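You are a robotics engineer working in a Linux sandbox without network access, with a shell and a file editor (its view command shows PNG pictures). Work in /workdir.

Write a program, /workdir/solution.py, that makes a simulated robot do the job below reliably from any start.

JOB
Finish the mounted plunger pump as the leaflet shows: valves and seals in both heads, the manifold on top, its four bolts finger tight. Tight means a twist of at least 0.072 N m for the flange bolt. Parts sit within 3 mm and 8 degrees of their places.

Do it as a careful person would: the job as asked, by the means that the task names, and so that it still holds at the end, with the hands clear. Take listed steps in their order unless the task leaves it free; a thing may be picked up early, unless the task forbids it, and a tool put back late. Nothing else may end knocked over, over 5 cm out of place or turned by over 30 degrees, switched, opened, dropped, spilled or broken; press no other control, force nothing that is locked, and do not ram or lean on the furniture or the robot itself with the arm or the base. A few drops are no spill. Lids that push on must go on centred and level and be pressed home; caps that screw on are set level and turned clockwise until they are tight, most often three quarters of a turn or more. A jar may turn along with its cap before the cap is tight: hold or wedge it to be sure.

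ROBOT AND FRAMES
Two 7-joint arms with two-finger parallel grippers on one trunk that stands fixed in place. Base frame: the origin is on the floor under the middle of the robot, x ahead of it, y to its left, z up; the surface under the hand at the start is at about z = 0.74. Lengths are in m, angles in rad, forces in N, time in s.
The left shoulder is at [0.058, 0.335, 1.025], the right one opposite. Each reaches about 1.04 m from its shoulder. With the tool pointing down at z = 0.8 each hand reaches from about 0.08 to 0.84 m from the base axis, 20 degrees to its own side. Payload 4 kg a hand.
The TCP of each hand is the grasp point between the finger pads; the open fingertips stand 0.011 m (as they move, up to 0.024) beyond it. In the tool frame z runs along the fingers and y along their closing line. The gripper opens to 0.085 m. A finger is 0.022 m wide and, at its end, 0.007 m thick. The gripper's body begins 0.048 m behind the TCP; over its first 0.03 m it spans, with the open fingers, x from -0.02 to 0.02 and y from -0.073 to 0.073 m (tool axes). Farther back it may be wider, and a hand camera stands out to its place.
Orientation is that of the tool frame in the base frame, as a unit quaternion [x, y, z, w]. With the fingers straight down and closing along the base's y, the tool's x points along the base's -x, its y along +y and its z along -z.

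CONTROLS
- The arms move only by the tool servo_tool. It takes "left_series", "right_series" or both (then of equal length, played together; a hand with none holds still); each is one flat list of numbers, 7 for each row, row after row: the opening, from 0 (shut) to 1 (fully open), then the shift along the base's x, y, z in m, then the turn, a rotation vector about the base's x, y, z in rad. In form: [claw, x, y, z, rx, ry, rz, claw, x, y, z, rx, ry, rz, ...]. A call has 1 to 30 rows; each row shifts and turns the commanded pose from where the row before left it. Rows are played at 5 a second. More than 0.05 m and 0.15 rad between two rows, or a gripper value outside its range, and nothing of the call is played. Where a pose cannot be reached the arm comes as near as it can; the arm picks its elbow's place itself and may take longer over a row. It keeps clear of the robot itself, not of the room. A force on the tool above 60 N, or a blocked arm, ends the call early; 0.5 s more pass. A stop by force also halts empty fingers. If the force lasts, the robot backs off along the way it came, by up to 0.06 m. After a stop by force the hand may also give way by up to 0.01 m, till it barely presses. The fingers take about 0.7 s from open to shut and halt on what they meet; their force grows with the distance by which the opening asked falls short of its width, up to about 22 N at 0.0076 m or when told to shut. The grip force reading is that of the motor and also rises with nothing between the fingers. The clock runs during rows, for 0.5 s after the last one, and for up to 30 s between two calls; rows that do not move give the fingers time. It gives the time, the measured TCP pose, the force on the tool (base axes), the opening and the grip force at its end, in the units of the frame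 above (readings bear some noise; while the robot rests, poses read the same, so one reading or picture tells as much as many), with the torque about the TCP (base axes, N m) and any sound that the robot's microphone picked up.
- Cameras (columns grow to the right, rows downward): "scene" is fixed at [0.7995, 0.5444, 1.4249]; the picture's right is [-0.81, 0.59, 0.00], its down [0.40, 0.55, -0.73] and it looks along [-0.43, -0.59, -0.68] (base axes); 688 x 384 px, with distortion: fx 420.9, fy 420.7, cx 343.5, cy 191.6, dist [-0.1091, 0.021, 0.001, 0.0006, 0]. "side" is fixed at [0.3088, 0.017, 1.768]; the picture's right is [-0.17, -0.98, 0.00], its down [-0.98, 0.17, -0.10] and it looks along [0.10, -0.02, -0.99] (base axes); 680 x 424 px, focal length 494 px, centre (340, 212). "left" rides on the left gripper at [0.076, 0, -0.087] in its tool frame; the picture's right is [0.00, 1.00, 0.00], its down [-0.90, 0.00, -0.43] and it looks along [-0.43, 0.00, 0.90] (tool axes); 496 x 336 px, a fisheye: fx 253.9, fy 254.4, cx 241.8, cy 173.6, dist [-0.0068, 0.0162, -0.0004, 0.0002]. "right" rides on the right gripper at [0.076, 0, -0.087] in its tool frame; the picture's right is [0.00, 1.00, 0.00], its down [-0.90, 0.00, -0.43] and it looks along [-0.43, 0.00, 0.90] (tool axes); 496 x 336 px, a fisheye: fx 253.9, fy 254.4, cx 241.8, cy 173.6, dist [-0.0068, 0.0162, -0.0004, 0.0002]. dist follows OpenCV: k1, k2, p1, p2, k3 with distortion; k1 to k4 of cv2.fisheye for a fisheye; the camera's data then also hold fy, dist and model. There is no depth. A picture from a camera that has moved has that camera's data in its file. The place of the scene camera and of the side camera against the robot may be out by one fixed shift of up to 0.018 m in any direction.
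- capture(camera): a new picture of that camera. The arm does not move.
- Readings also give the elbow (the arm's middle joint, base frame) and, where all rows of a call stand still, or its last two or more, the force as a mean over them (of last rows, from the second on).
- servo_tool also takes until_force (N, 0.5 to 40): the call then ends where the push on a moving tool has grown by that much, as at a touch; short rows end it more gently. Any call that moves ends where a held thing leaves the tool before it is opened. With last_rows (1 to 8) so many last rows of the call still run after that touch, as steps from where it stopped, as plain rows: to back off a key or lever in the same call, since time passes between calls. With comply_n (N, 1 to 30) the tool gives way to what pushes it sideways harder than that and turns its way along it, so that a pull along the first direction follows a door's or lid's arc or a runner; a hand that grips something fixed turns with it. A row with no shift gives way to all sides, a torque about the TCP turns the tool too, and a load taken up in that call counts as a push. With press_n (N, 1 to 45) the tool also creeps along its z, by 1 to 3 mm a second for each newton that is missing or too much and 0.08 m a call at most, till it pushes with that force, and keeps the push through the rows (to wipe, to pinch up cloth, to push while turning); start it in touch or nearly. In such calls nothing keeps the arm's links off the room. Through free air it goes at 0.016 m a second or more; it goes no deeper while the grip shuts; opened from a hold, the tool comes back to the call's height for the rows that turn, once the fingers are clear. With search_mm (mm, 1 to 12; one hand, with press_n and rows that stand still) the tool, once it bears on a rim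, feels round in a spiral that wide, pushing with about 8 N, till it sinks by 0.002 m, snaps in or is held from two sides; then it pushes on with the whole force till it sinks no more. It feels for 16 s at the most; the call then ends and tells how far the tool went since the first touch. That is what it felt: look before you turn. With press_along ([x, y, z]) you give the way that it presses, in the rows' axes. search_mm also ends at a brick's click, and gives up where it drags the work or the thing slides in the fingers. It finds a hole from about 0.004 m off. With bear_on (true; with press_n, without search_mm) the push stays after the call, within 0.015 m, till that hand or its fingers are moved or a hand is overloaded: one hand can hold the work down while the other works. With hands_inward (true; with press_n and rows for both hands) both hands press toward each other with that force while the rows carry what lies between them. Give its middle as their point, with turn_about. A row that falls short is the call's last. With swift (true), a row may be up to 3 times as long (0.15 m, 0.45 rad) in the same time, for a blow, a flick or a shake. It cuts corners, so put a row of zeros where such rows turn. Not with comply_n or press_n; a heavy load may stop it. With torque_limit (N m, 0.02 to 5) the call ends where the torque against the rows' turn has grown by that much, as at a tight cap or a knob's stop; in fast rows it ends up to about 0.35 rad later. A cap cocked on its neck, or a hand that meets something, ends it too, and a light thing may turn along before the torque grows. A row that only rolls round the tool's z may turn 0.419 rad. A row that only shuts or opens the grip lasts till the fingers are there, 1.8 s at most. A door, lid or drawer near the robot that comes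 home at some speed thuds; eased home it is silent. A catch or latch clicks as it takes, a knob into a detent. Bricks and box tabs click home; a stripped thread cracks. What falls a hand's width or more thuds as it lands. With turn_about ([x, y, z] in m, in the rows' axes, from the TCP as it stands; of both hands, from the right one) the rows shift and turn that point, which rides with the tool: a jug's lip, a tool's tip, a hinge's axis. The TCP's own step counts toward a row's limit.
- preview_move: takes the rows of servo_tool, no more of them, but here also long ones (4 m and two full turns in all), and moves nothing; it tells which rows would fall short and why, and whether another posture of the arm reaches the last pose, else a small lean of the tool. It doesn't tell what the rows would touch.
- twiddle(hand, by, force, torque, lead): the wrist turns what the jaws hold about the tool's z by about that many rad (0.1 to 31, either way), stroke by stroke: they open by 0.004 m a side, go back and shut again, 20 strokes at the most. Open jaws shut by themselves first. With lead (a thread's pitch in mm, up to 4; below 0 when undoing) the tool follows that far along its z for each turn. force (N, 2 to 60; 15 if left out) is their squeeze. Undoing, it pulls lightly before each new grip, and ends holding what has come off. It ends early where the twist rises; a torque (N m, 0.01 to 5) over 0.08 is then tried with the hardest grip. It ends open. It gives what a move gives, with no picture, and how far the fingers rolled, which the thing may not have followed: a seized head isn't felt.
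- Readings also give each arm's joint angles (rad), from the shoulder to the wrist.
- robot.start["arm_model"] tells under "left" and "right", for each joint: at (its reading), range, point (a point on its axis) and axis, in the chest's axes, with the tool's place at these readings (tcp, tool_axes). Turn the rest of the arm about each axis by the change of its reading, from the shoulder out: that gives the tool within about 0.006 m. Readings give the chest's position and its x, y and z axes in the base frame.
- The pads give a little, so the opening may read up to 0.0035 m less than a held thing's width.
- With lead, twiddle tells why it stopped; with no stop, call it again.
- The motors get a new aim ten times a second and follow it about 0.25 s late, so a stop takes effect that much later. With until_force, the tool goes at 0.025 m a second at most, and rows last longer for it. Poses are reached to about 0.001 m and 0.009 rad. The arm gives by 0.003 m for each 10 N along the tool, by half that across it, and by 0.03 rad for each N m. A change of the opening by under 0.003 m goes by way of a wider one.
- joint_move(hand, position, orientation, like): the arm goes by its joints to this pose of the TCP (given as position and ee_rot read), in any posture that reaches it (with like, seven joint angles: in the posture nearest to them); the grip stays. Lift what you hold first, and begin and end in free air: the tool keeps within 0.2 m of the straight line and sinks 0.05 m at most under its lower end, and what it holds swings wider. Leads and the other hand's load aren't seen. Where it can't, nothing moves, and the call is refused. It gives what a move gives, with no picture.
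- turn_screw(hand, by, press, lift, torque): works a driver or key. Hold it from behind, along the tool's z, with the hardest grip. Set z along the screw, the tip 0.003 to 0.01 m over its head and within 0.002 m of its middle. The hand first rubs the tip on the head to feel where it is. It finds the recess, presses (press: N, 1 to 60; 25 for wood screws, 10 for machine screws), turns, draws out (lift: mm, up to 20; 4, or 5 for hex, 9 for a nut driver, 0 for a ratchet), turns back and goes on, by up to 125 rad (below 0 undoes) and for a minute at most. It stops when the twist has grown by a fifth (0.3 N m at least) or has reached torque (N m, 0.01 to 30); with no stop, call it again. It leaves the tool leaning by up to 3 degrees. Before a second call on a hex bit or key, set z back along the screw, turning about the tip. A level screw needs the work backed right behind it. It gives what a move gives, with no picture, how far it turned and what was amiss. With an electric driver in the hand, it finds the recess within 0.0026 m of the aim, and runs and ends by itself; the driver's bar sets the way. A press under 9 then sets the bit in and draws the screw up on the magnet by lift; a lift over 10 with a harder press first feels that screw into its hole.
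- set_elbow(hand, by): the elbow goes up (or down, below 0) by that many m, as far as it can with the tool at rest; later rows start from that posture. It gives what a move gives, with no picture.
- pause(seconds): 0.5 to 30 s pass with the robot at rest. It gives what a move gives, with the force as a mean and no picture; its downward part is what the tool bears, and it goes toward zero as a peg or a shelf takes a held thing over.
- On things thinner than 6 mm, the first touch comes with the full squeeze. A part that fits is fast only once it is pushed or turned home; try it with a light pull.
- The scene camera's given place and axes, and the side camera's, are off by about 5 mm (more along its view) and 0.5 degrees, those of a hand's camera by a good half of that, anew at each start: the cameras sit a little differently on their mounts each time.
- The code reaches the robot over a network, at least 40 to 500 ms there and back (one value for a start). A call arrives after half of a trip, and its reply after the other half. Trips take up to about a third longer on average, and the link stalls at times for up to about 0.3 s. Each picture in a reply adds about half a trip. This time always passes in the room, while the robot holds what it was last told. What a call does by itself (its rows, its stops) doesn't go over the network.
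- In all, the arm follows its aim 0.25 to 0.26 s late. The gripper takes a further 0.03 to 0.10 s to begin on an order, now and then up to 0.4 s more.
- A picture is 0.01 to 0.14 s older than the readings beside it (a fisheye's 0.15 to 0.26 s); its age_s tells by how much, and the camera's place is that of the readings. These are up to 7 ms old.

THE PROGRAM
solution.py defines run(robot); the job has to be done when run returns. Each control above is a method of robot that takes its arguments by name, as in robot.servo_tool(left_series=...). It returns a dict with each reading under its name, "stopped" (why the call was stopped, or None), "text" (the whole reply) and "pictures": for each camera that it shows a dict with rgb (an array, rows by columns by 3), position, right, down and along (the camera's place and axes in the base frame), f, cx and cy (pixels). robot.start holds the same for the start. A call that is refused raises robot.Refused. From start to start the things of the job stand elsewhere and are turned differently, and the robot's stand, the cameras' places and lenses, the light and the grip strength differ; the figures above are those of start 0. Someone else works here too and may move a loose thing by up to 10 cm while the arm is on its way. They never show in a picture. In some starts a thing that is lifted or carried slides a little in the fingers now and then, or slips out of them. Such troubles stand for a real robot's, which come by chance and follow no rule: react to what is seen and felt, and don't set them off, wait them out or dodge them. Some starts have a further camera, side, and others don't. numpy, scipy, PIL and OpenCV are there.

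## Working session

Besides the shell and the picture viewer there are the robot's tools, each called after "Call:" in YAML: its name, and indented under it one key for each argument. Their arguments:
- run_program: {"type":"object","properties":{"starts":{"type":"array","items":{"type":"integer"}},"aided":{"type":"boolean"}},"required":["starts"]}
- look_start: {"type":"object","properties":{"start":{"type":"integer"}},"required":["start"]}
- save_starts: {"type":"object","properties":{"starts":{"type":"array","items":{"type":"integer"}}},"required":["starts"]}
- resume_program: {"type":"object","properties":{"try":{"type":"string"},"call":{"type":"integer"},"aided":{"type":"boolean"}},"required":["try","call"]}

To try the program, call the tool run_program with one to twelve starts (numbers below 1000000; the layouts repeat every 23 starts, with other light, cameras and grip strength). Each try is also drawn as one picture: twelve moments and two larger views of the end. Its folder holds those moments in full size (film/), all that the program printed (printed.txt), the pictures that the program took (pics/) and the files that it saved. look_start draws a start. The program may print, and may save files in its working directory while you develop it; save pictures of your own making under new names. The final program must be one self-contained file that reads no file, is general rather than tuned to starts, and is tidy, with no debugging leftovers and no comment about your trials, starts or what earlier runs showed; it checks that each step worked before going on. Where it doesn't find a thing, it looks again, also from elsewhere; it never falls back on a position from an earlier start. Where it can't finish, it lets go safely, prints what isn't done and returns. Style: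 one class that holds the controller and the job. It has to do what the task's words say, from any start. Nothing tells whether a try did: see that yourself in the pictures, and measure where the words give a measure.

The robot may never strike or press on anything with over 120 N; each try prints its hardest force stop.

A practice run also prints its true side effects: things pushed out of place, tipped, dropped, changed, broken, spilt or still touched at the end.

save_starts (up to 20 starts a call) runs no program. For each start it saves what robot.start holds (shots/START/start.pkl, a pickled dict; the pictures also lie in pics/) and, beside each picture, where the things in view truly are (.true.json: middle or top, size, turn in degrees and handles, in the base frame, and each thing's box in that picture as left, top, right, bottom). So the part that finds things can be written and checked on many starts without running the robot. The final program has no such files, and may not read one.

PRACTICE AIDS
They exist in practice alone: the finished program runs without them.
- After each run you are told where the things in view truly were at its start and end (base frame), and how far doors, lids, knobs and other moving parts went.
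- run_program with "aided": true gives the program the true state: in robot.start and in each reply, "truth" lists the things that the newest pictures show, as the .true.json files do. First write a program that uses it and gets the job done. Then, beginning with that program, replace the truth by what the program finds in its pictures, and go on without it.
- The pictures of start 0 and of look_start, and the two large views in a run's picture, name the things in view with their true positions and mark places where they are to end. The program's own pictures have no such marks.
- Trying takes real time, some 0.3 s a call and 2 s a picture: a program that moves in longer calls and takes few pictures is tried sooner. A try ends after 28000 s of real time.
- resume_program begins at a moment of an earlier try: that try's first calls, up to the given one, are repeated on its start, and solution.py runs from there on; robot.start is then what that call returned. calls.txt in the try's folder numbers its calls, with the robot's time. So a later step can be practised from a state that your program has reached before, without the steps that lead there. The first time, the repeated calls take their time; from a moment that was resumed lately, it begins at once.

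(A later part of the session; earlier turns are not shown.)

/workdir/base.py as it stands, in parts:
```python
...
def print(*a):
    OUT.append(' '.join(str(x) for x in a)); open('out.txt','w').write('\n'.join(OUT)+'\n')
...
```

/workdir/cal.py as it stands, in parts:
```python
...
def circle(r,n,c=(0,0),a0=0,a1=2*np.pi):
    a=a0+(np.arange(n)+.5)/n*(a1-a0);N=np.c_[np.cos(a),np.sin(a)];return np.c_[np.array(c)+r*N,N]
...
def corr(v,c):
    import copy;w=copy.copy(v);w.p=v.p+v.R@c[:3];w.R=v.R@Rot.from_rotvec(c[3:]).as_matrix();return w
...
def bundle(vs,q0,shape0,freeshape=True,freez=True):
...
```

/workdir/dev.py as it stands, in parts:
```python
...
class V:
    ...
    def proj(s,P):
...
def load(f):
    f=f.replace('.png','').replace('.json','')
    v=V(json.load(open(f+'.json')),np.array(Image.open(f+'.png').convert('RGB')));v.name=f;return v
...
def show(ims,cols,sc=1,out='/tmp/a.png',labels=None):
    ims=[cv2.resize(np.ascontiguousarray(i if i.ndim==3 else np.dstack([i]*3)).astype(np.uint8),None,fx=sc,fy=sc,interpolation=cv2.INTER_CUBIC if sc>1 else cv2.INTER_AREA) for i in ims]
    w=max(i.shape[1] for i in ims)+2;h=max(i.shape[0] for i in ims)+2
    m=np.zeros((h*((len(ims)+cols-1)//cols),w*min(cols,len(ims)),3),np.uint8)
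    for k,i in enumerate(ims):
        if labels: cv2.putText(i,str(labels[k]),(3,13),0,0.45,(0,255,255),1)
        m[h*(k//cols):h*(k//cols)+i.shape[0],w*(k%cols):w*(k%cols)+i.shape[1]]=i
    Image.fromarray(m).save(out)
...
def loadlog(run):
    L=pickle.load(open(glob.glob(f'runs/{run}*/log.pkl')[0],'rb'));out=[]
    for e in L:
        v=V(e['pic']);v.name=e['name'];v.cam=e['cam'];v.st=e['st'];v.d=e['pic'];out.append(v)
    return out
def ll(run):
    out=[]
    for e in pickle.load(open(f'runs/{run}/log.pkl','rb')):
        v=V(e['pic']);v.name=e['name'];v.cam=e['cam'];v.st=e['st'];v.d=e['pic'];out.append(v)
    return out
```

View /tmp/a.png

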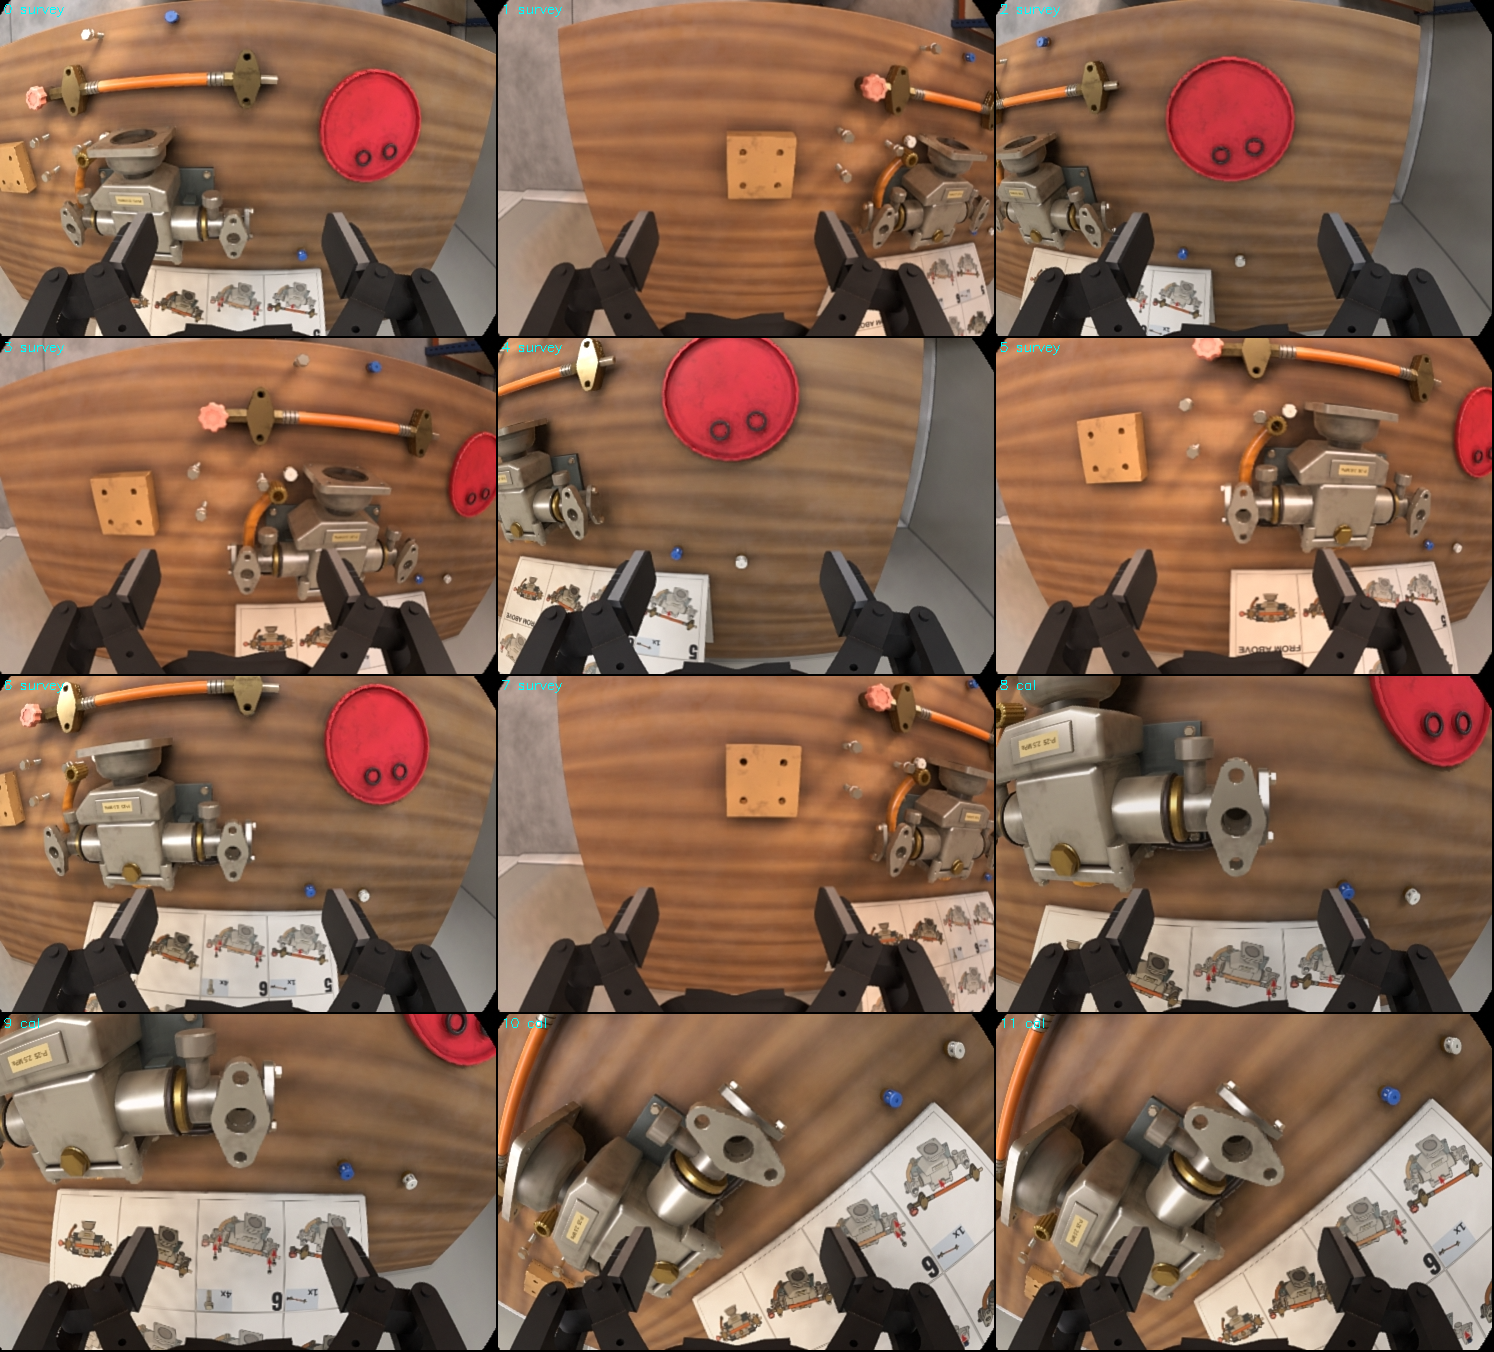

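```bash
cd /workdir && ls shots/0 shots/0/pics && python3 -c "
import json
d=json.load(open('shots/0/pics/000_scene.true.json')) if 0 else None
import glob
f=glob.glob('shots/0/**/*.true.json',recursive=True);print(f)
print(json.dumps(json.load(open(f[0])))[:1800])
"; cat dump.py
```

```text
shots/0:
pics
start.pkl

shots/0/pics:
000_left.json
000_left.png
000_left.true.json
000_right.json
000_right.png
000_right.true.json
000_scene.json
000_scene.png
000_scene.true.json
000_side.json
000_side.png
000_side.true.json
['shots/0/pics/000_side.true.json', 'shots/0/pics/000_scene.true.json', 'shots/0/pics/000_right.true.json', 'shots/0/pics/000_left.true.json']
{"time_s": 0.0, "things": [{"name": "blue suction valve", "centre": [0.551, 0.252, 0.75], "size": [0.015, 0.015, 0.02], "yaw": 137.0, "tilt": 0, "foot_top_z": [0.74, 0.76], "box": [206, 164, 216, 173]}, {"name": "white delivery valve", "centre": [0.609, 0.136, 0.75], "size": [0.017, 0.017, 0.019], "yaw": -57.0, "tilt": 0, "foot_top_z": [0.74, 0.759], "box": [258, 127, 267, 137]}, {"name": "black port seal", "centre": [0.47, 0.291, 0.753], "size": [0.025, 0.025, 0.005], "yaw": -95.0, "tilt": 0, "foot_top_z": [0.751, 0.756], "box": [191, 204, 204, 216]}, {"name": "blue suction valve", "centre": [0.306, 0.046, 0.75], "size": [0.015, 0.015, 0.02], "yaw": -126.0, "tilt": 0, "foot_top_z": [0.74, 0.76], "box": [326, 266, 334, 273]}, {"name": "white delivery valve", "centre": [0.354, 0.091, 0.75], "size": [0.017, 0.017, 0.019], "yaw": 103.0, "tilt": 0, "foot_top_z": [0.74, 0.759], "box": [299, 245, 308, 254]}, {"name": "black port seal", "centre": [0.474, 0.337, 0.753], "size": [0.025, 0.025, 0.005], "yaw": -95.0, "tilt": 0, "foot_top_z": [0.751, 0.756], "box": [169, 206, 181, 218]}, {"name": "delivery manifold", "centre": [0.335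, -0.169, 0.764], "size": [0.351, 0.071, 0.048], "yaw": -95.0, "tilt": 0, "foot_top_z": [0.74, 0.788], "box": [346, 214, 524, 261]}, {"name": "flange bolt", "centre": [0.527, -0.221, 0.761], "size": [0.015, 0.013, 0.042], "yaw": 31.0, "tilt": 0, "foot_top_z": [0.74, 0.782]}, {"name": "flange bolt", "centre": [0.634, -0.093, 0.761], "size": [0.015, 0.013, 0.042], "yaw": 6.0, "tilt": 0, "foot_top_z": [0.74, 0.782], "box": [366, 94, 374, 105]}, {"name": "flange bolt", "centre": [0.655, -0.04, 0.761], "size": [0.015, 0.013, 0.042], "yaw": 166.0, "tilt": 0, "foot_top_z": [0.74, 0.782], "box": [339, 88, 346, 100]}, {"name": "flange bolt", "centre": [0.49, -0.
import json,glob,pickle,numpy as np
from PIL import Image
for s in range(23):
    d=pickle.load(open(f'shots/{s}/start.pkl','rb'))
    th={}
    for f in glob.glob(f'shots/{s}/pics/*.true.json'):
        for t in json.load(open(f))['things']:
            th[(t['name'],tuple(t['centre']))]=t
    print('start',s,list(d['pictures']),d['left_position'],d['right_position'],d['chest position'],[ (p['rgb'].shape,p['f']) for p in d['pictures'].values()])
    for k in sorted(th):
        t=th[k]; print('   ',t['name'],t['centre'],t['size'],t['yaw'],t['tilt'],t['foot_top_z'])
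```

```bash
cd /workdir && cat > lay.py <<'E'
import json,glob,numpy as np,cv2
PUMP=np.array([(525,50),(675,0),(625,-50),(525,350),(575,-100),(525,0),(625,0),(625,0),(575,0),(525,50),(575,-50),(525,-100),(625,0),(525,-50),(625,50),(625,100),(525,50),(625,100),(625,-50),(575,0),(575,100),(575,-100),(625,100)])/1000
def truth(s):
    th={}
    for f in glob.glob(f'/workdir/shots/{s%23}/pics/*.true.json'):
        for t in json.load(open(f))['things']: th[(t['name'],tuple(t['centre']))]=t
    return [th[k] for k in sorted(th)]
if __name__=='__main__':
    from dev import show
    ims=[]
    for s in range(23):
        sc=400;im=np.full((int(.85*sc),int(1.3*sc),3),235,np.uint8)
        px=lambda x,y:(int((0.75-y)*sc),int((1.0-x)*sc))
        def rect(c,size,yaw,col,th=1):
            a=np.radians(yaw);u=np.array([np.cos(a),np.sin(a)]);v=np.array([-u[1],u[0]])
            P=[px(*(np.array(c[:2])+i*u*size[0]/2+j*v*size[1]/2)) for i,j in((1,1),(1,-1),(-1,-1),(-1,1))]
            cv2.polylines(im,[np.array(P)],True,col,th)
        p=PUMP[s];rect(p+[-.035,0],(.17,.12),0,(90,90,90));rect(p,(.07,.29),0,(90,90,90))
        n=0
        for t in truth(s):
            c=t['centre'];nm=t['name']
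            if 'manif' in nm:
                rect(c,t['size'],t['yaw'],(255,120,0));a=np.radians(t['yaw']);cv2.circle(im,px(c[0]+.158*np.cos(a),c[1]+.158*np.sin(a)),6,(255,100,150),-1)
            elif 'leaf' in nm or 'block' in nm: rect(c,t['size'],t['yaw'],(150,110,40))
            elif 'dish' in nm: cv2.circle(im,px(*c[:2]),int(.084*sc),(220,0,0),1)
            else: cv2.circle(im,px(*c[:2]),4,{'blue':(0,0,255),'whit':(0,180,0),'blac':(0,0,0),'flan':(160,0,160)}[nm[:4]],-1);n+=1
        for y in(.33,-.33): cv2.circle(im,px(.06,y),int(.69*sc),(180,180,255),1)
        cv2.putText(im,f'{s} n={n}',(5,20),0,.6,(0,0,0),2);ims.append(im)
    show(ims[:12],3,1,'/tmp/a.png');show(ims[12:],3,1,'/tmp/b.png')
E
python3 lay.py
```

```text
(no output)
```

View /tmp/a.png

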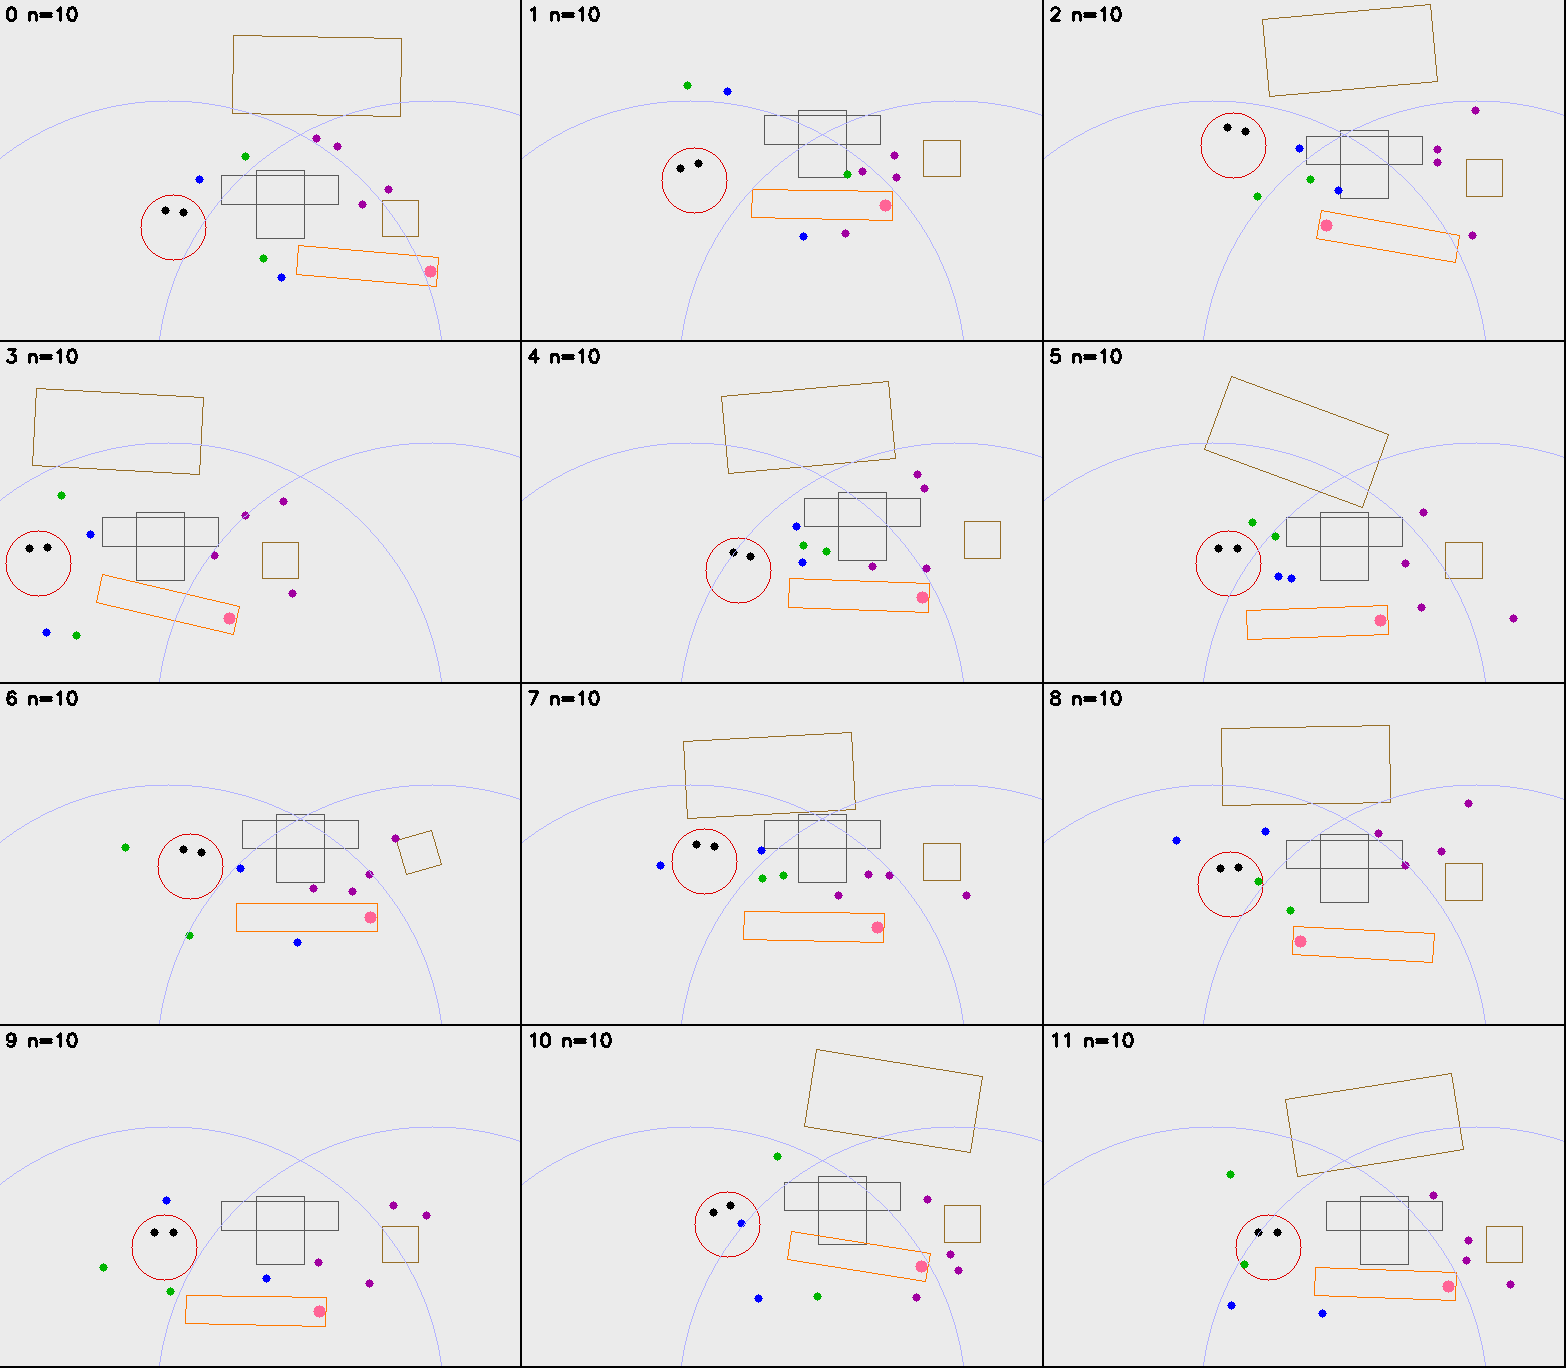

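View /tmp/b.png

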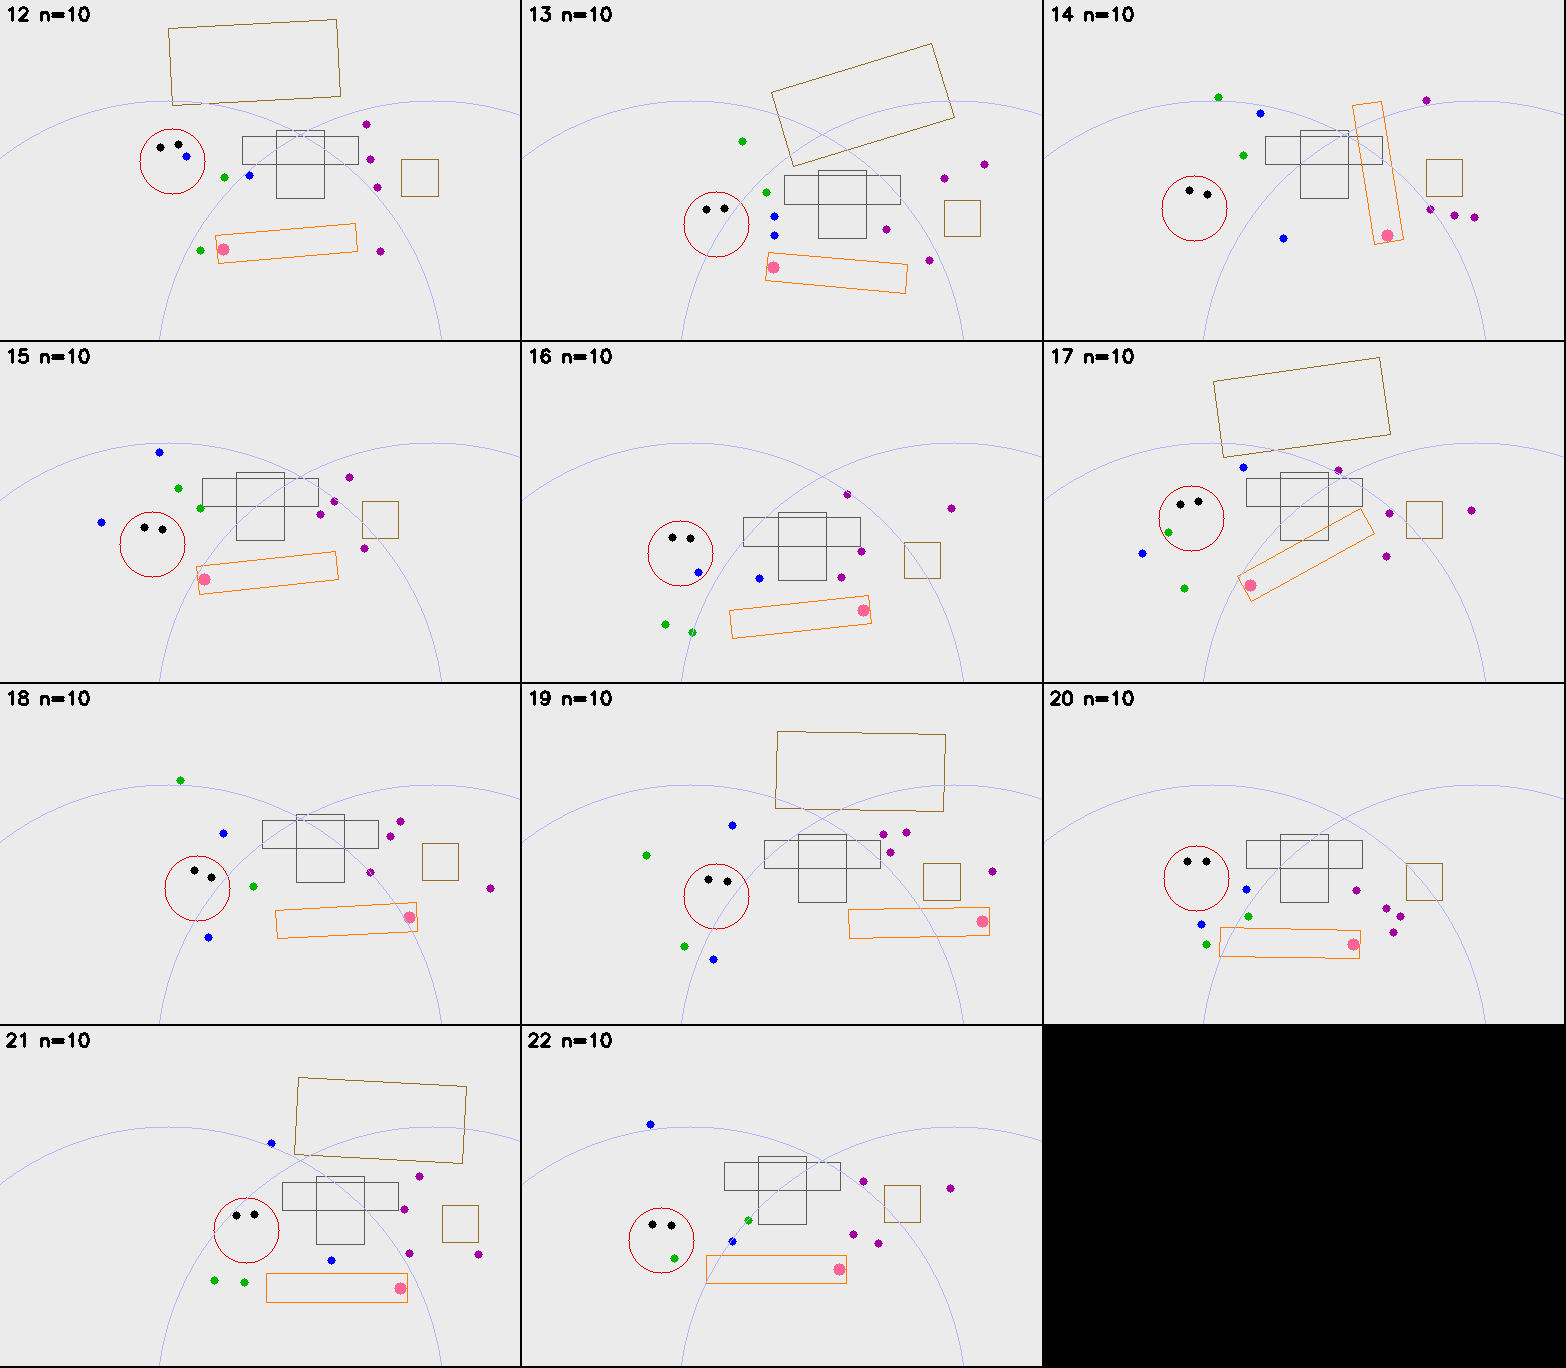

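```bash
cd /workdir && python3 cal.py 2>&1 | head -4; python3 -c "
from dev import *
L=loadlog('004')
print([(i,v.name,v.cam[0]) for i,v in enumerate(L)])
import pickle
ims=[]
for s in range(23):
    d=pickle.load(open(f'shots/{s}/start.pkl','rb'));v=V(d['pictures']['scene'])
    from lay import PUMP
    u=v.proj(np.r_[PUMP[s]-[0.03,0],0.78]).astype(int);r=int(v.f[0]*0.19/np.linalg.norm(v.p-np.r_[PUMP[s],0.78]))
    im=cv2.getRectSubPix(v.rgb,(2*r,int(1.5*r)),(float(u[0]),float(u[1])));ims.append(cv2.resize(im,(320,240),interpolation=cv2.INTER_CUBIC))
show(ims,5,1,labels=list(range(23)))
"
```

```text
q [ 0.52531 -0.07152  0.834    0.00239] cal mm [ -1.07   6.59 -18.83] mrad [-0.6 -4.5 -5.1] shape [ 8.84  4.37 27.21 17.51  9.21]
  med res [np.float64(0.2), np.float64(0.17), np.float64(0.22), np.float64(0.22), np.float64(0.25), np.float64(0.18), np.float64(0.18), np.float64(0.15), np.float64(0.21)]
q [ 0.52479  0.17054  0.80452 -0.00462] cal mm [-2.8  -4.53 -1.69] mrad [ 0.2  1.3 -0.7] shape [ 9.78  4.81 30.44 19.8  10.42]
  med res [np.float64(0.2), np.float64(0.2), np.float64(0.21), np.float64(0.25), np.float64(0.22)]
[(0, 'H', 'r'), (1, 'H', 'r'), (2, 'H', 'r'), (3, 'H', 'r'), (4, 'H', 'r'), (5, 'H', 'r'), (6, 'H', 'r'), (7, 'H', 'r'), (8, 'claw', 'r'), (9, 'claw', 'r'), (10, 'claw', 'r'), (11, 'H', 'r'), (12, 'bolt', 'r'), (13, 'bolt', 'r'), (14, 'bolt', 'r'), (15, 'man', 'r'), (16, 'man', 'r'), (17, 'man', 'r'), (18, 'man', 'r'), (19, 'man', 'r'), (20, 'H2', 'l'), (21, 'H2', 'l'), (22, 'H2', 'l'), (23, 'H2', 'l'), (24, 'H2', 'l'), (25, 'blue', 'l'), (26, 'seal', 'l'), (27, 'seal', 'l'), (28, 'white', 'l'), (29, 'white', 'l')]
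```

View /tmp/a.png

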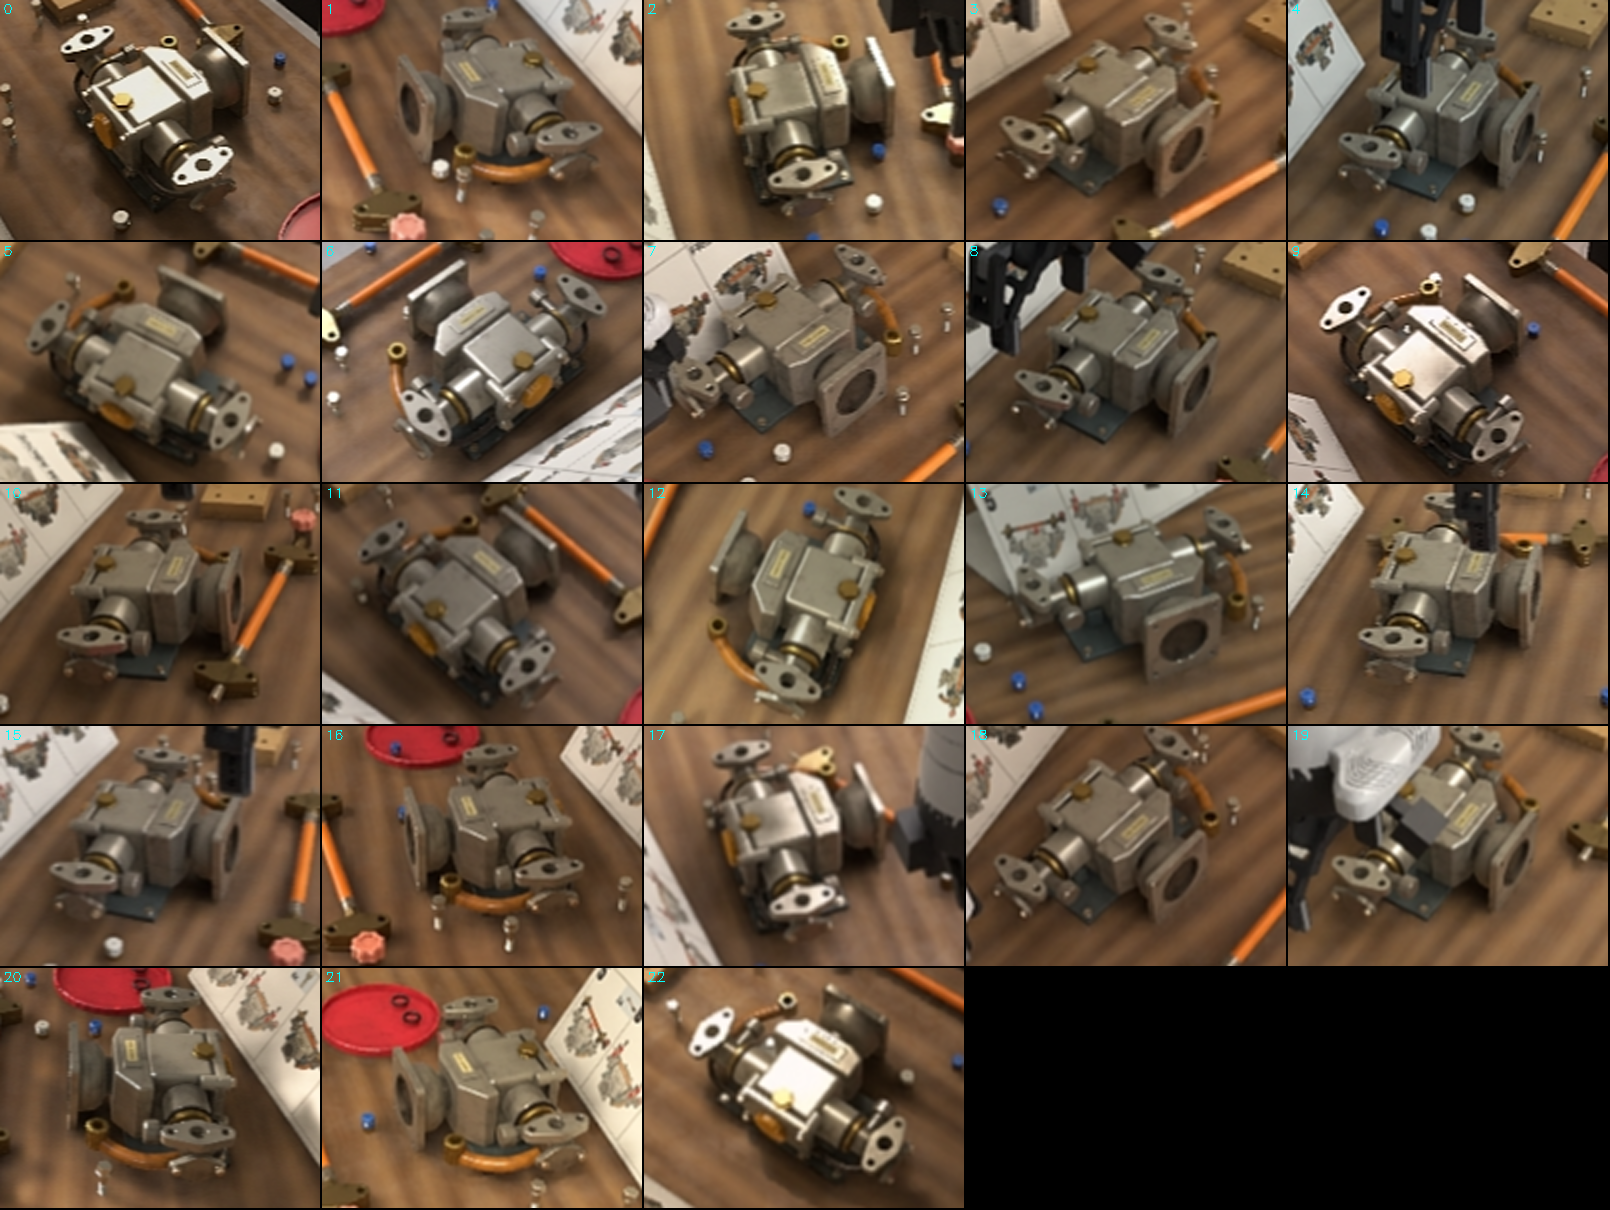

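```bash
cd /workdir && cat > pm.py <<'E'
from cal import *
from lay import PUMP
import io,contextlib
sh=np.array([.0088,.00435,.0271,.0174,.0092])
out=[]
for s in (1,2,3,8,14,17):
    L=ll(f'007_start{s}')
    for cam,sg in(('left',1),('right',-1)):
        vs=[v for v in L if v.cam==cam and v.name=='cal']
        if len(vs)<3: continue
        q=[*(PUMP[s]+[0,sg*.121]),.821,0]
        x,E=bundle(vs,q,sh,False,False)
        for v in L:
            if v.cam==cam:
                w=corr(v,x[4:10]);w.p=w.p-[x[0],x[1]-sg*.121,0];w.sm=None;w.start=s;out.append(w)
pickle.dump(out,open('pumpviews.pkl','wb'));print(len(out))
E
python3 pm.py
```

```text
q [0.67567 0.1223  0.821   0.01533] cal mm [ 1.68 -2.74 -0.67] mrad [-21.3   7.2 -21.1] shape [ 8.8   4.35 27.1  17.4   9.2 ]
  med res [np.float64(0.32), np.float64(0.27), np.float64(0.58), np.float64(0.3), np.float64(0.26)]
q [ 0.67414 -0.12046  0.821    0.03906] cal mm [-1.29 -2.36 -9.08] mrad [-12.   27.1 -25.2] shape [ 8.8   4.35 27.1  17.4   9.2 ]
  med res [np.float64(0.22), np.float64(0.29), np.float64(0.26), np.float64(0.19), np.float64(0.25)]
q [ 6.2516e-01  7.0580e-02  8.2100e-01 -3.6000e-04] cal mm [-0.21  0.14 -3.81] mrad [ 1.5 -4.5  1.3] shape [ 8.8   4.35 27.1  17.4   9.2 ]
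  med res [np.float64(0.18), np.float64(0.21), np.float64(0.19), np.float64(0.17), np.float64(0.15)]
q [ 0.6258  -0.17125  0.821    0.01357] cal mm [-3.79  0.53  4.55] mrad [ 3.  14.4 -7.2] shape [ 8.8   4.35 27.1  17.4   9.2 ]
  med res [np.float64(0.18), np.float64(0.28), np.float64(0.21), np.float64(0.2), np.float64(0.19)]
q [ 0.52433  0.47036  0.821   -0.00229] cal mm [ 1.35  1.96 -2.04] mrad [-4.8  0.5 -5.3] shape [ 8.8   4.35 27.1  17.4   9.2 ]
  med res [np.float64(0.22), np.float64(0.19), np.float64(0.31), np.float64(0.25), np.float64(0.2)]
q [0.57474 0.12176 0.821   0.03407] cal mm [ 0.85 -0.28  3.48] mrad [  4.8  15.6 -27.9] shape [ 8.8   4.35 27.1  17.4   9.2 ]
  med res [np.float64(0.22), np.float64(0.24), np.float64(0.25), np.float64(0.3), np.float64(0.31)]
q [ 0.5737  -0.12113  0.821    0.03967] cal mm [-0.49  0.19 -2.7 ] mrad [  8.9  17.9 -31.9] shape [ 8.8   4.35 27.1  17.4   9.2 ]
  med res [np.float64(0.21), np.float64(0.21), np.float64(0.23), np.float64(0.22), np.float64(0.21)]
q [ 0.62462  0.17204  0.821   -0.03609] cal mm [0.38 1.41 0.45] mrad [ 2.6 -0.8 38.3] shape [ 8.8   4.35 27.1  17.4   9.2 ]
  med res [np.float64(0.26), np.float64(0.33), np.float64(0.36), np.float64(0.31), np.float64(0.17)]
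q [ 0.62512 -0.07017  0.821    0.02541] cal mm [0.58 1.24 4.09] mrad [  7.3  13.3 -23.7] shape [ 8.8   4.35 27.1  17.4   9.2 ]
  med res [np.float64(0.22), np.float64(0.24), np.float64(0.39), np.float64(0.46), np.float64(0.31)]
q [0.62571 0.22068 0.821   0.01563] cal mm [ 2.04  0.92 -0.5 ] mrad [ 2.5  7.3 -7.7] shape [ 8.8   4.35 27.1  17.4   9.2 ]
  med res [np.float64(0.21), np.float64(0.24), np.float64(0.25), np.float64(0.27), np.float64(0.22)]
q [ 0.62558 -0.02176  0.821    0.05551] cal mm [-2.49 -1.56 -0.59] mrad [ -2.3  31.8 -49.1] shape [ 8.8   4.35 27.1  17.4   9.2 ]
  med res [np.float64(0.24), np.float64(0.19), np.float64(0.22), np.float64(0.25), np.float64(0.24)]
99
```

```bash
cd /workdir && python3 -c "
import pickle,numpy as np
d=pickle.load(open('shots/0/start.pkl','rb'))
print(d.keys())
for h in('left','right'):
    m=d['arm_model'][h]
    print(m if not isinstance(m,dict) else '\n'.join(f'{k}: {v}' for k,v in m.items()))
print({k:v for k,v in d['pictures']['left'].items() if k!='rgb'})
"; grep -h -i -A3 "preview\|short" runs/00[3-7]*/printed.txt | head -40 | cut -c1-500
```

```text
dict_keys(['stopped', 'text', 'time_s', 'left_position', 'left_ee_rot', 'left_wrist_force', 'left_wrist_torque', 'left_grip_width', 'left_grasp_force', 'left_joint angles', 'left_elbow', 'right_position', 'right_ee_rot', 'right_wrist_force', 'right_wrist_torque', 'right_grip_width', 'right_grasp_force', 'right_joint angles', 'right_elbow', 'chest position', 'chest axes', 'pictures', 'arm_model'])
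at: [-0.29304, 0.40945, -0.77999, 1.37968, 0.28536, 1.46695, 2.66686]
range: [[-3.05433, 3.05433], [-2.19911, 2.19911], [-3.05433, 3.05433], [0.03491, 2.53073], [-3.05433, 3.05433], [-2.04204, 2.04204], [-3.05433, 3.05433]]
point: [[0.06, 0.33, -0.1284], [0.0584, 0.3351, 0.0], [0.1368, 0.3654, 0.193], [0.2143, 0.3841, 0.3878], [0.3961, 0.2839, 0.368], [0.4898, 0.2356, 0.357], [0.4897, 0.2355, 0.1896]]
axis: [[0.0, 0.0, -1.0], [-0.2889, 0.9574, 0.0], [0.3811, 0.115, 0.9174], [0.4123, 0.867, -0.28], [0.8849, -0.4542, -0.1035], [0.4567, 0.8896, 0.0], [0.0, 0.0, -1.0]]
slides: [False, False, False, False, False, False, False]
tcp: [0.4897, 0.2355, 0.0475]
tool_axes: [[-1.0, -0.0005, 0.0], [-0.0005, 1.0, 0.0], [0.0, 0.0, -1.0]]
at: [0.00227, 0.56776, -0.69167, 1.25803, 0.35168, 1.43396, 2.48203]
range: [[-3.05433, 3.05433], [-2.19911, 2.19911], [-3.05433, 3.05433], [0.03491, 2.53073], [-3.05433, 3.05433], [-2.04204, 2.04204], [-3.05433, 3.05433]]
point: [[0.06, -0.33, -0.1284], [0.06, -0.3354, 0.0], [0.1732, -0.3415, 0.1774], [0.2829, -0.3363, 0.3569], [0.4424, -0.2046, 0.331], [0.5251, -0.1399, 0.3167], [0.5251, -0.1394, 0.1493]]
axis: [[0.0, 0.0, 1.0], [-0.0023, 1.0, 0.0], [-0.5378, -0.0012, -0.8431], [-0.5395, 0.7689, 0.343], [-0.7819, -0.6087, 0.1348], [-0.6141, 0.7892, 0.0018], [-0.0003, -0.0025, 1.0]]
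slides: [False, False, False, False, False, False, False]
tcp: [0.5251, -0.139, 0.0072]
tool_axes: [[-1.0, -0.0017, -0.0003], [-0.0017, 1.0, 0.0025], [0.0003, 0.0025, -1.0]]
{'position': array([0.4136, 0.235 , 1.1586]), 'right': array([-3.e-04,  1.e+00, -7.e-04]), 'down': array([9.027e-01, 5.000e-04, 4.303e-01]), 'along': array([ 4.303e-01, -6.000e-04, -9.027e-01]), 'f': 253.9, 'cx': 241.8, 'cy': 173.6, 'fy': 254.4, 'dist': array([-0.0068,  0.0162, -0.0004,  0.0002]), 'model': 'fisheye', 'age_s': 0.181}
short left [0.67782949 0.0811002  0.871     ] [-0.01  -0.019 -0.009] [ 0.12  0.12 -0.64]
   | left hand out of reach, approached as far as the arm can: row 7 (row 7: joint 7 at its end (1 is at the shoulder); short by 0.004 m and 0.105 rad)
short left [0.6592267  0.08919484 0.87050441] [-0.028 -0.009 -0.009] [ 0.44  0.25 -0.6 ]
   | left hand out of reach, approached as far as the arm can: row 1 (row 1: joint 7 at its end (1 is at the shoulder); short by 0.005 m and 0.122 rad)
short left [0.69695067 0.10055084 0.941     ] [0.01  0.001 0.058] [0.05 0.14 0.12]
   | left hand out of reach, approached as far as the arm can: row 1 (row 1: joint 7 at its end (1 is at the shoulder); short by 0.028 m and 0.087 rad)
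short right [ 0.67782949 -0.0811002   0.871     ] [-0.008  0.017 -0.01 ] [-0.11  0.12  0.62]
   | right hand out of reach, approached as far as the arm can: row 7 (row 7: joint 7 at its end (1 is at the shoulder); short by 0.003 m and 0.087 rad)
short right [ 0.6592267  -0.08919484  0.87050441] [-0.027  0.009 -0.011] [-0.44  0.26  0.59]
   | right hand out of reach, approached as far as the arm can: row 1 (row 1: joint 7 at its end (1 is at the shoulder); short by 0.005 m and 0.122 rad)
short right [ 0.69695067 -0.10055084  0.941     ] [ 0.01  -0.002  0.057] [-0.06  0.15 -0.12]
   | right hand out of reach, approached as far as the arm can: row 1 (row 1: joint 7 at its end (1 is at the shoulder); short by 0.027 m and 0.087 rad)
--
short left [0.62782949 0.1311002  0.871     ] [-0.008 -0.016 -0.005] [ 0.09  0.09 -0.5 ]
   | left hand out of reach, approached as far as the arm can: row 8 (row 8: joint 7 at its end (1 is at the shoulder); short by 0.004 m and 0.105 rad)
short left [0.62778431 0.13173728 0.87050441] [-0.008 -0.015 -0.006] [ 0.42  0.2  -0.49]
   | left hand out of reach, approached as far as the arm can: row 1 (row 1: joint 7 at its end (1 is at the shoulder); short by 0.003 m and 0.14 rad)
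short right [ 0.62782949 -0.0311002   0.871     ] [-0.008  0.012 -0.006] [-0.08  0.09  0.48]
   | right hand out of reach, approached as far as the arm can: row 8 (row 8: joint 7 at its end (1 is at the shoulder); short by 0.003 m and 0.07 rad)
short right [ 0.61893146 -0.03638777  0.87050441] [-0.016  0.007 -0.007] [-0.41  0.19  0.45]
   | right hand out of reach, approached as far as the arm can: row 1 (row 1: joint 7 at its end (1 is at the shoulder); short by 0.004 m and 0.122 rad)
--
short left [0.495 0.43  0.98 ] [-0.003 -0.002  0.002] [0. 0. 0.]
   | 
short left [0.4, np.float64(0.5), 1.0] [-0.002 -0.004  0.002] [0. 0. 0.]
   | 
short right [ 0.5   -0.021  0.98 ] [ 0.003 -0.002  0.003] [0. 0. 0.]
   | 
short right [0.62782949 0.0188998  0.871     ] [-0.008  0.014 -0.009] [-0.09  0.09  0.49]
   | right hand out of reach, approached as far as the arm can: row 8 (row 8: joint 7 at its end (1 is at the shoulder); short by 0.003 m and 0.105 rad)
short right [ 0.59368738 -0.00265137  0.87050441] [-0.041 -0.007 -0.009] [-0.41  0.2   0.46]
   | right hand out of reach, approached as far as the arm can: row 1 (row 1: joint 7 at its end (1 is at the shoulder); short by 0.007 m and 0.105 rad)
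--
short left [0.62782949 0.0311002  0.871     ] [-0.007 -0.013 -0.008] [ 0.09  0.09 -0.46]
   | left hand out of reach, approached as far as the arm can: row 8 (row 8: joint 7 at its end (1 is at the shoulder); short by 0.002 m and 0.07 rad)
short left [0.61893146 0.03638777 0.87050441] [-0.016 -0.007 -0.008] [ 0.42  0.2  -0.44]
   | left hand out of reach, approached as far as the arm can: row 1 (row 1: joint 7 at its end (1 is at the shoulder); short by 0.004 m and 0.122 rad)
short right [ 0.62782949 -0.1311002   0.871     ] [-0.009  0.013 -0.008] [-0.1   0.1   0.51]
   | right hand out of reach, approached as far as the arm can: row 8 (row 8: joint 7 at its end (1 is at the shoulder); short by 0.004 m and 0.122 rad)
short right [ 0.62778431 -0.13173728  0.87050441] [-0.009  0.012 -0.008] [-0.43  0.21  0.48]
```

```bash
cd /workdir && df -h . | tail -1; du -sh runs/008_start0/*; ls runs/008_start0/pics | head -12; cat runs/008_start0/pics/002_left.json; head -12 runs/008_start0/calls.txt | cut -c1-200; python3 -c "
import pickle
e=pickle.load(open('runs/008_start0/log.pkl','rb'))[1]
print(e['st']['truth'][:2]); print({k:v for k,v in e['pic'].items() if k!='rgb'})"; grep -h -i "preview" -r runs/*/calls.txt | head -3 | cut -c1-300; grep -n preview runs/*/solution.py | head
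```

```text
/dev/vda        252G  1.9G   80G   3% /
4.0K	runs/008_start0/calls.txt
3.2M	runs/008_start0/film
1.5M	runs/008_start0/film.png
24M	runs/008_start0/log.pkl
8.0K	runs/008_start0/out.txt
12M	runs/008_start0/pics
0	runs/008_start0/printed.txt
8.0K	runs/008_start0/solution.py
000_left.json
000_left.png
000_right.json
000_right.png
000_scene.json
000_scene.png
000_side.json
000_side.png
003_left.json
003_left.png
012_left.json
012_left.png
1 2.1 s servo_tool
2 4.8 s servo_tool
3 5.1 s capture
4 6.5 s servo_tool
5 7.5 s servo_tool
6 8.8 s servo_tool
7 10.2 s servo_tool
8 12.4 s servo_tool
9 13.3 s servo_tool
10 13.5 s capture
11 17.0 s servo_tool
12 17.3 s capture
[{'name': 'blue suction valve', 'centre': [0.524, 0.172, 0.833], 'size': [0.015, 0.015, 0.02], 'yaw': 86.0, 'tilt': 1, 'foot_top_z': [0.822, 0.843]}, {'name': 'white delivery valve', 'centre': [0.609, 0.136, 0.75], 'size': [0.017, 0.017, 0.019], 'yaw': -57.0, 'tilt': 0, 'foot_top_z': [0.74, 0.759]}]
{'position': array([0.4509, 0.1491, 0.9456]), 'right': array([-0.2943,  0.9558, -0.0015]), 'down': array([0.8631, 0.2664, 0.4291]), 'along': array([ 0.4105,  0.1249, -0.9033]), 'f': 253.9, 'cx': 241.8, 'cy': 173.6, 'fy': 254.4, 'dist': array([-0.0068,  0.0162, -0.0004,  0.0002]), 'model': 'fisheye', 'age_s': 0.177}cat: runs/008_start0/pics/002_left.json: No such file or directory
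```

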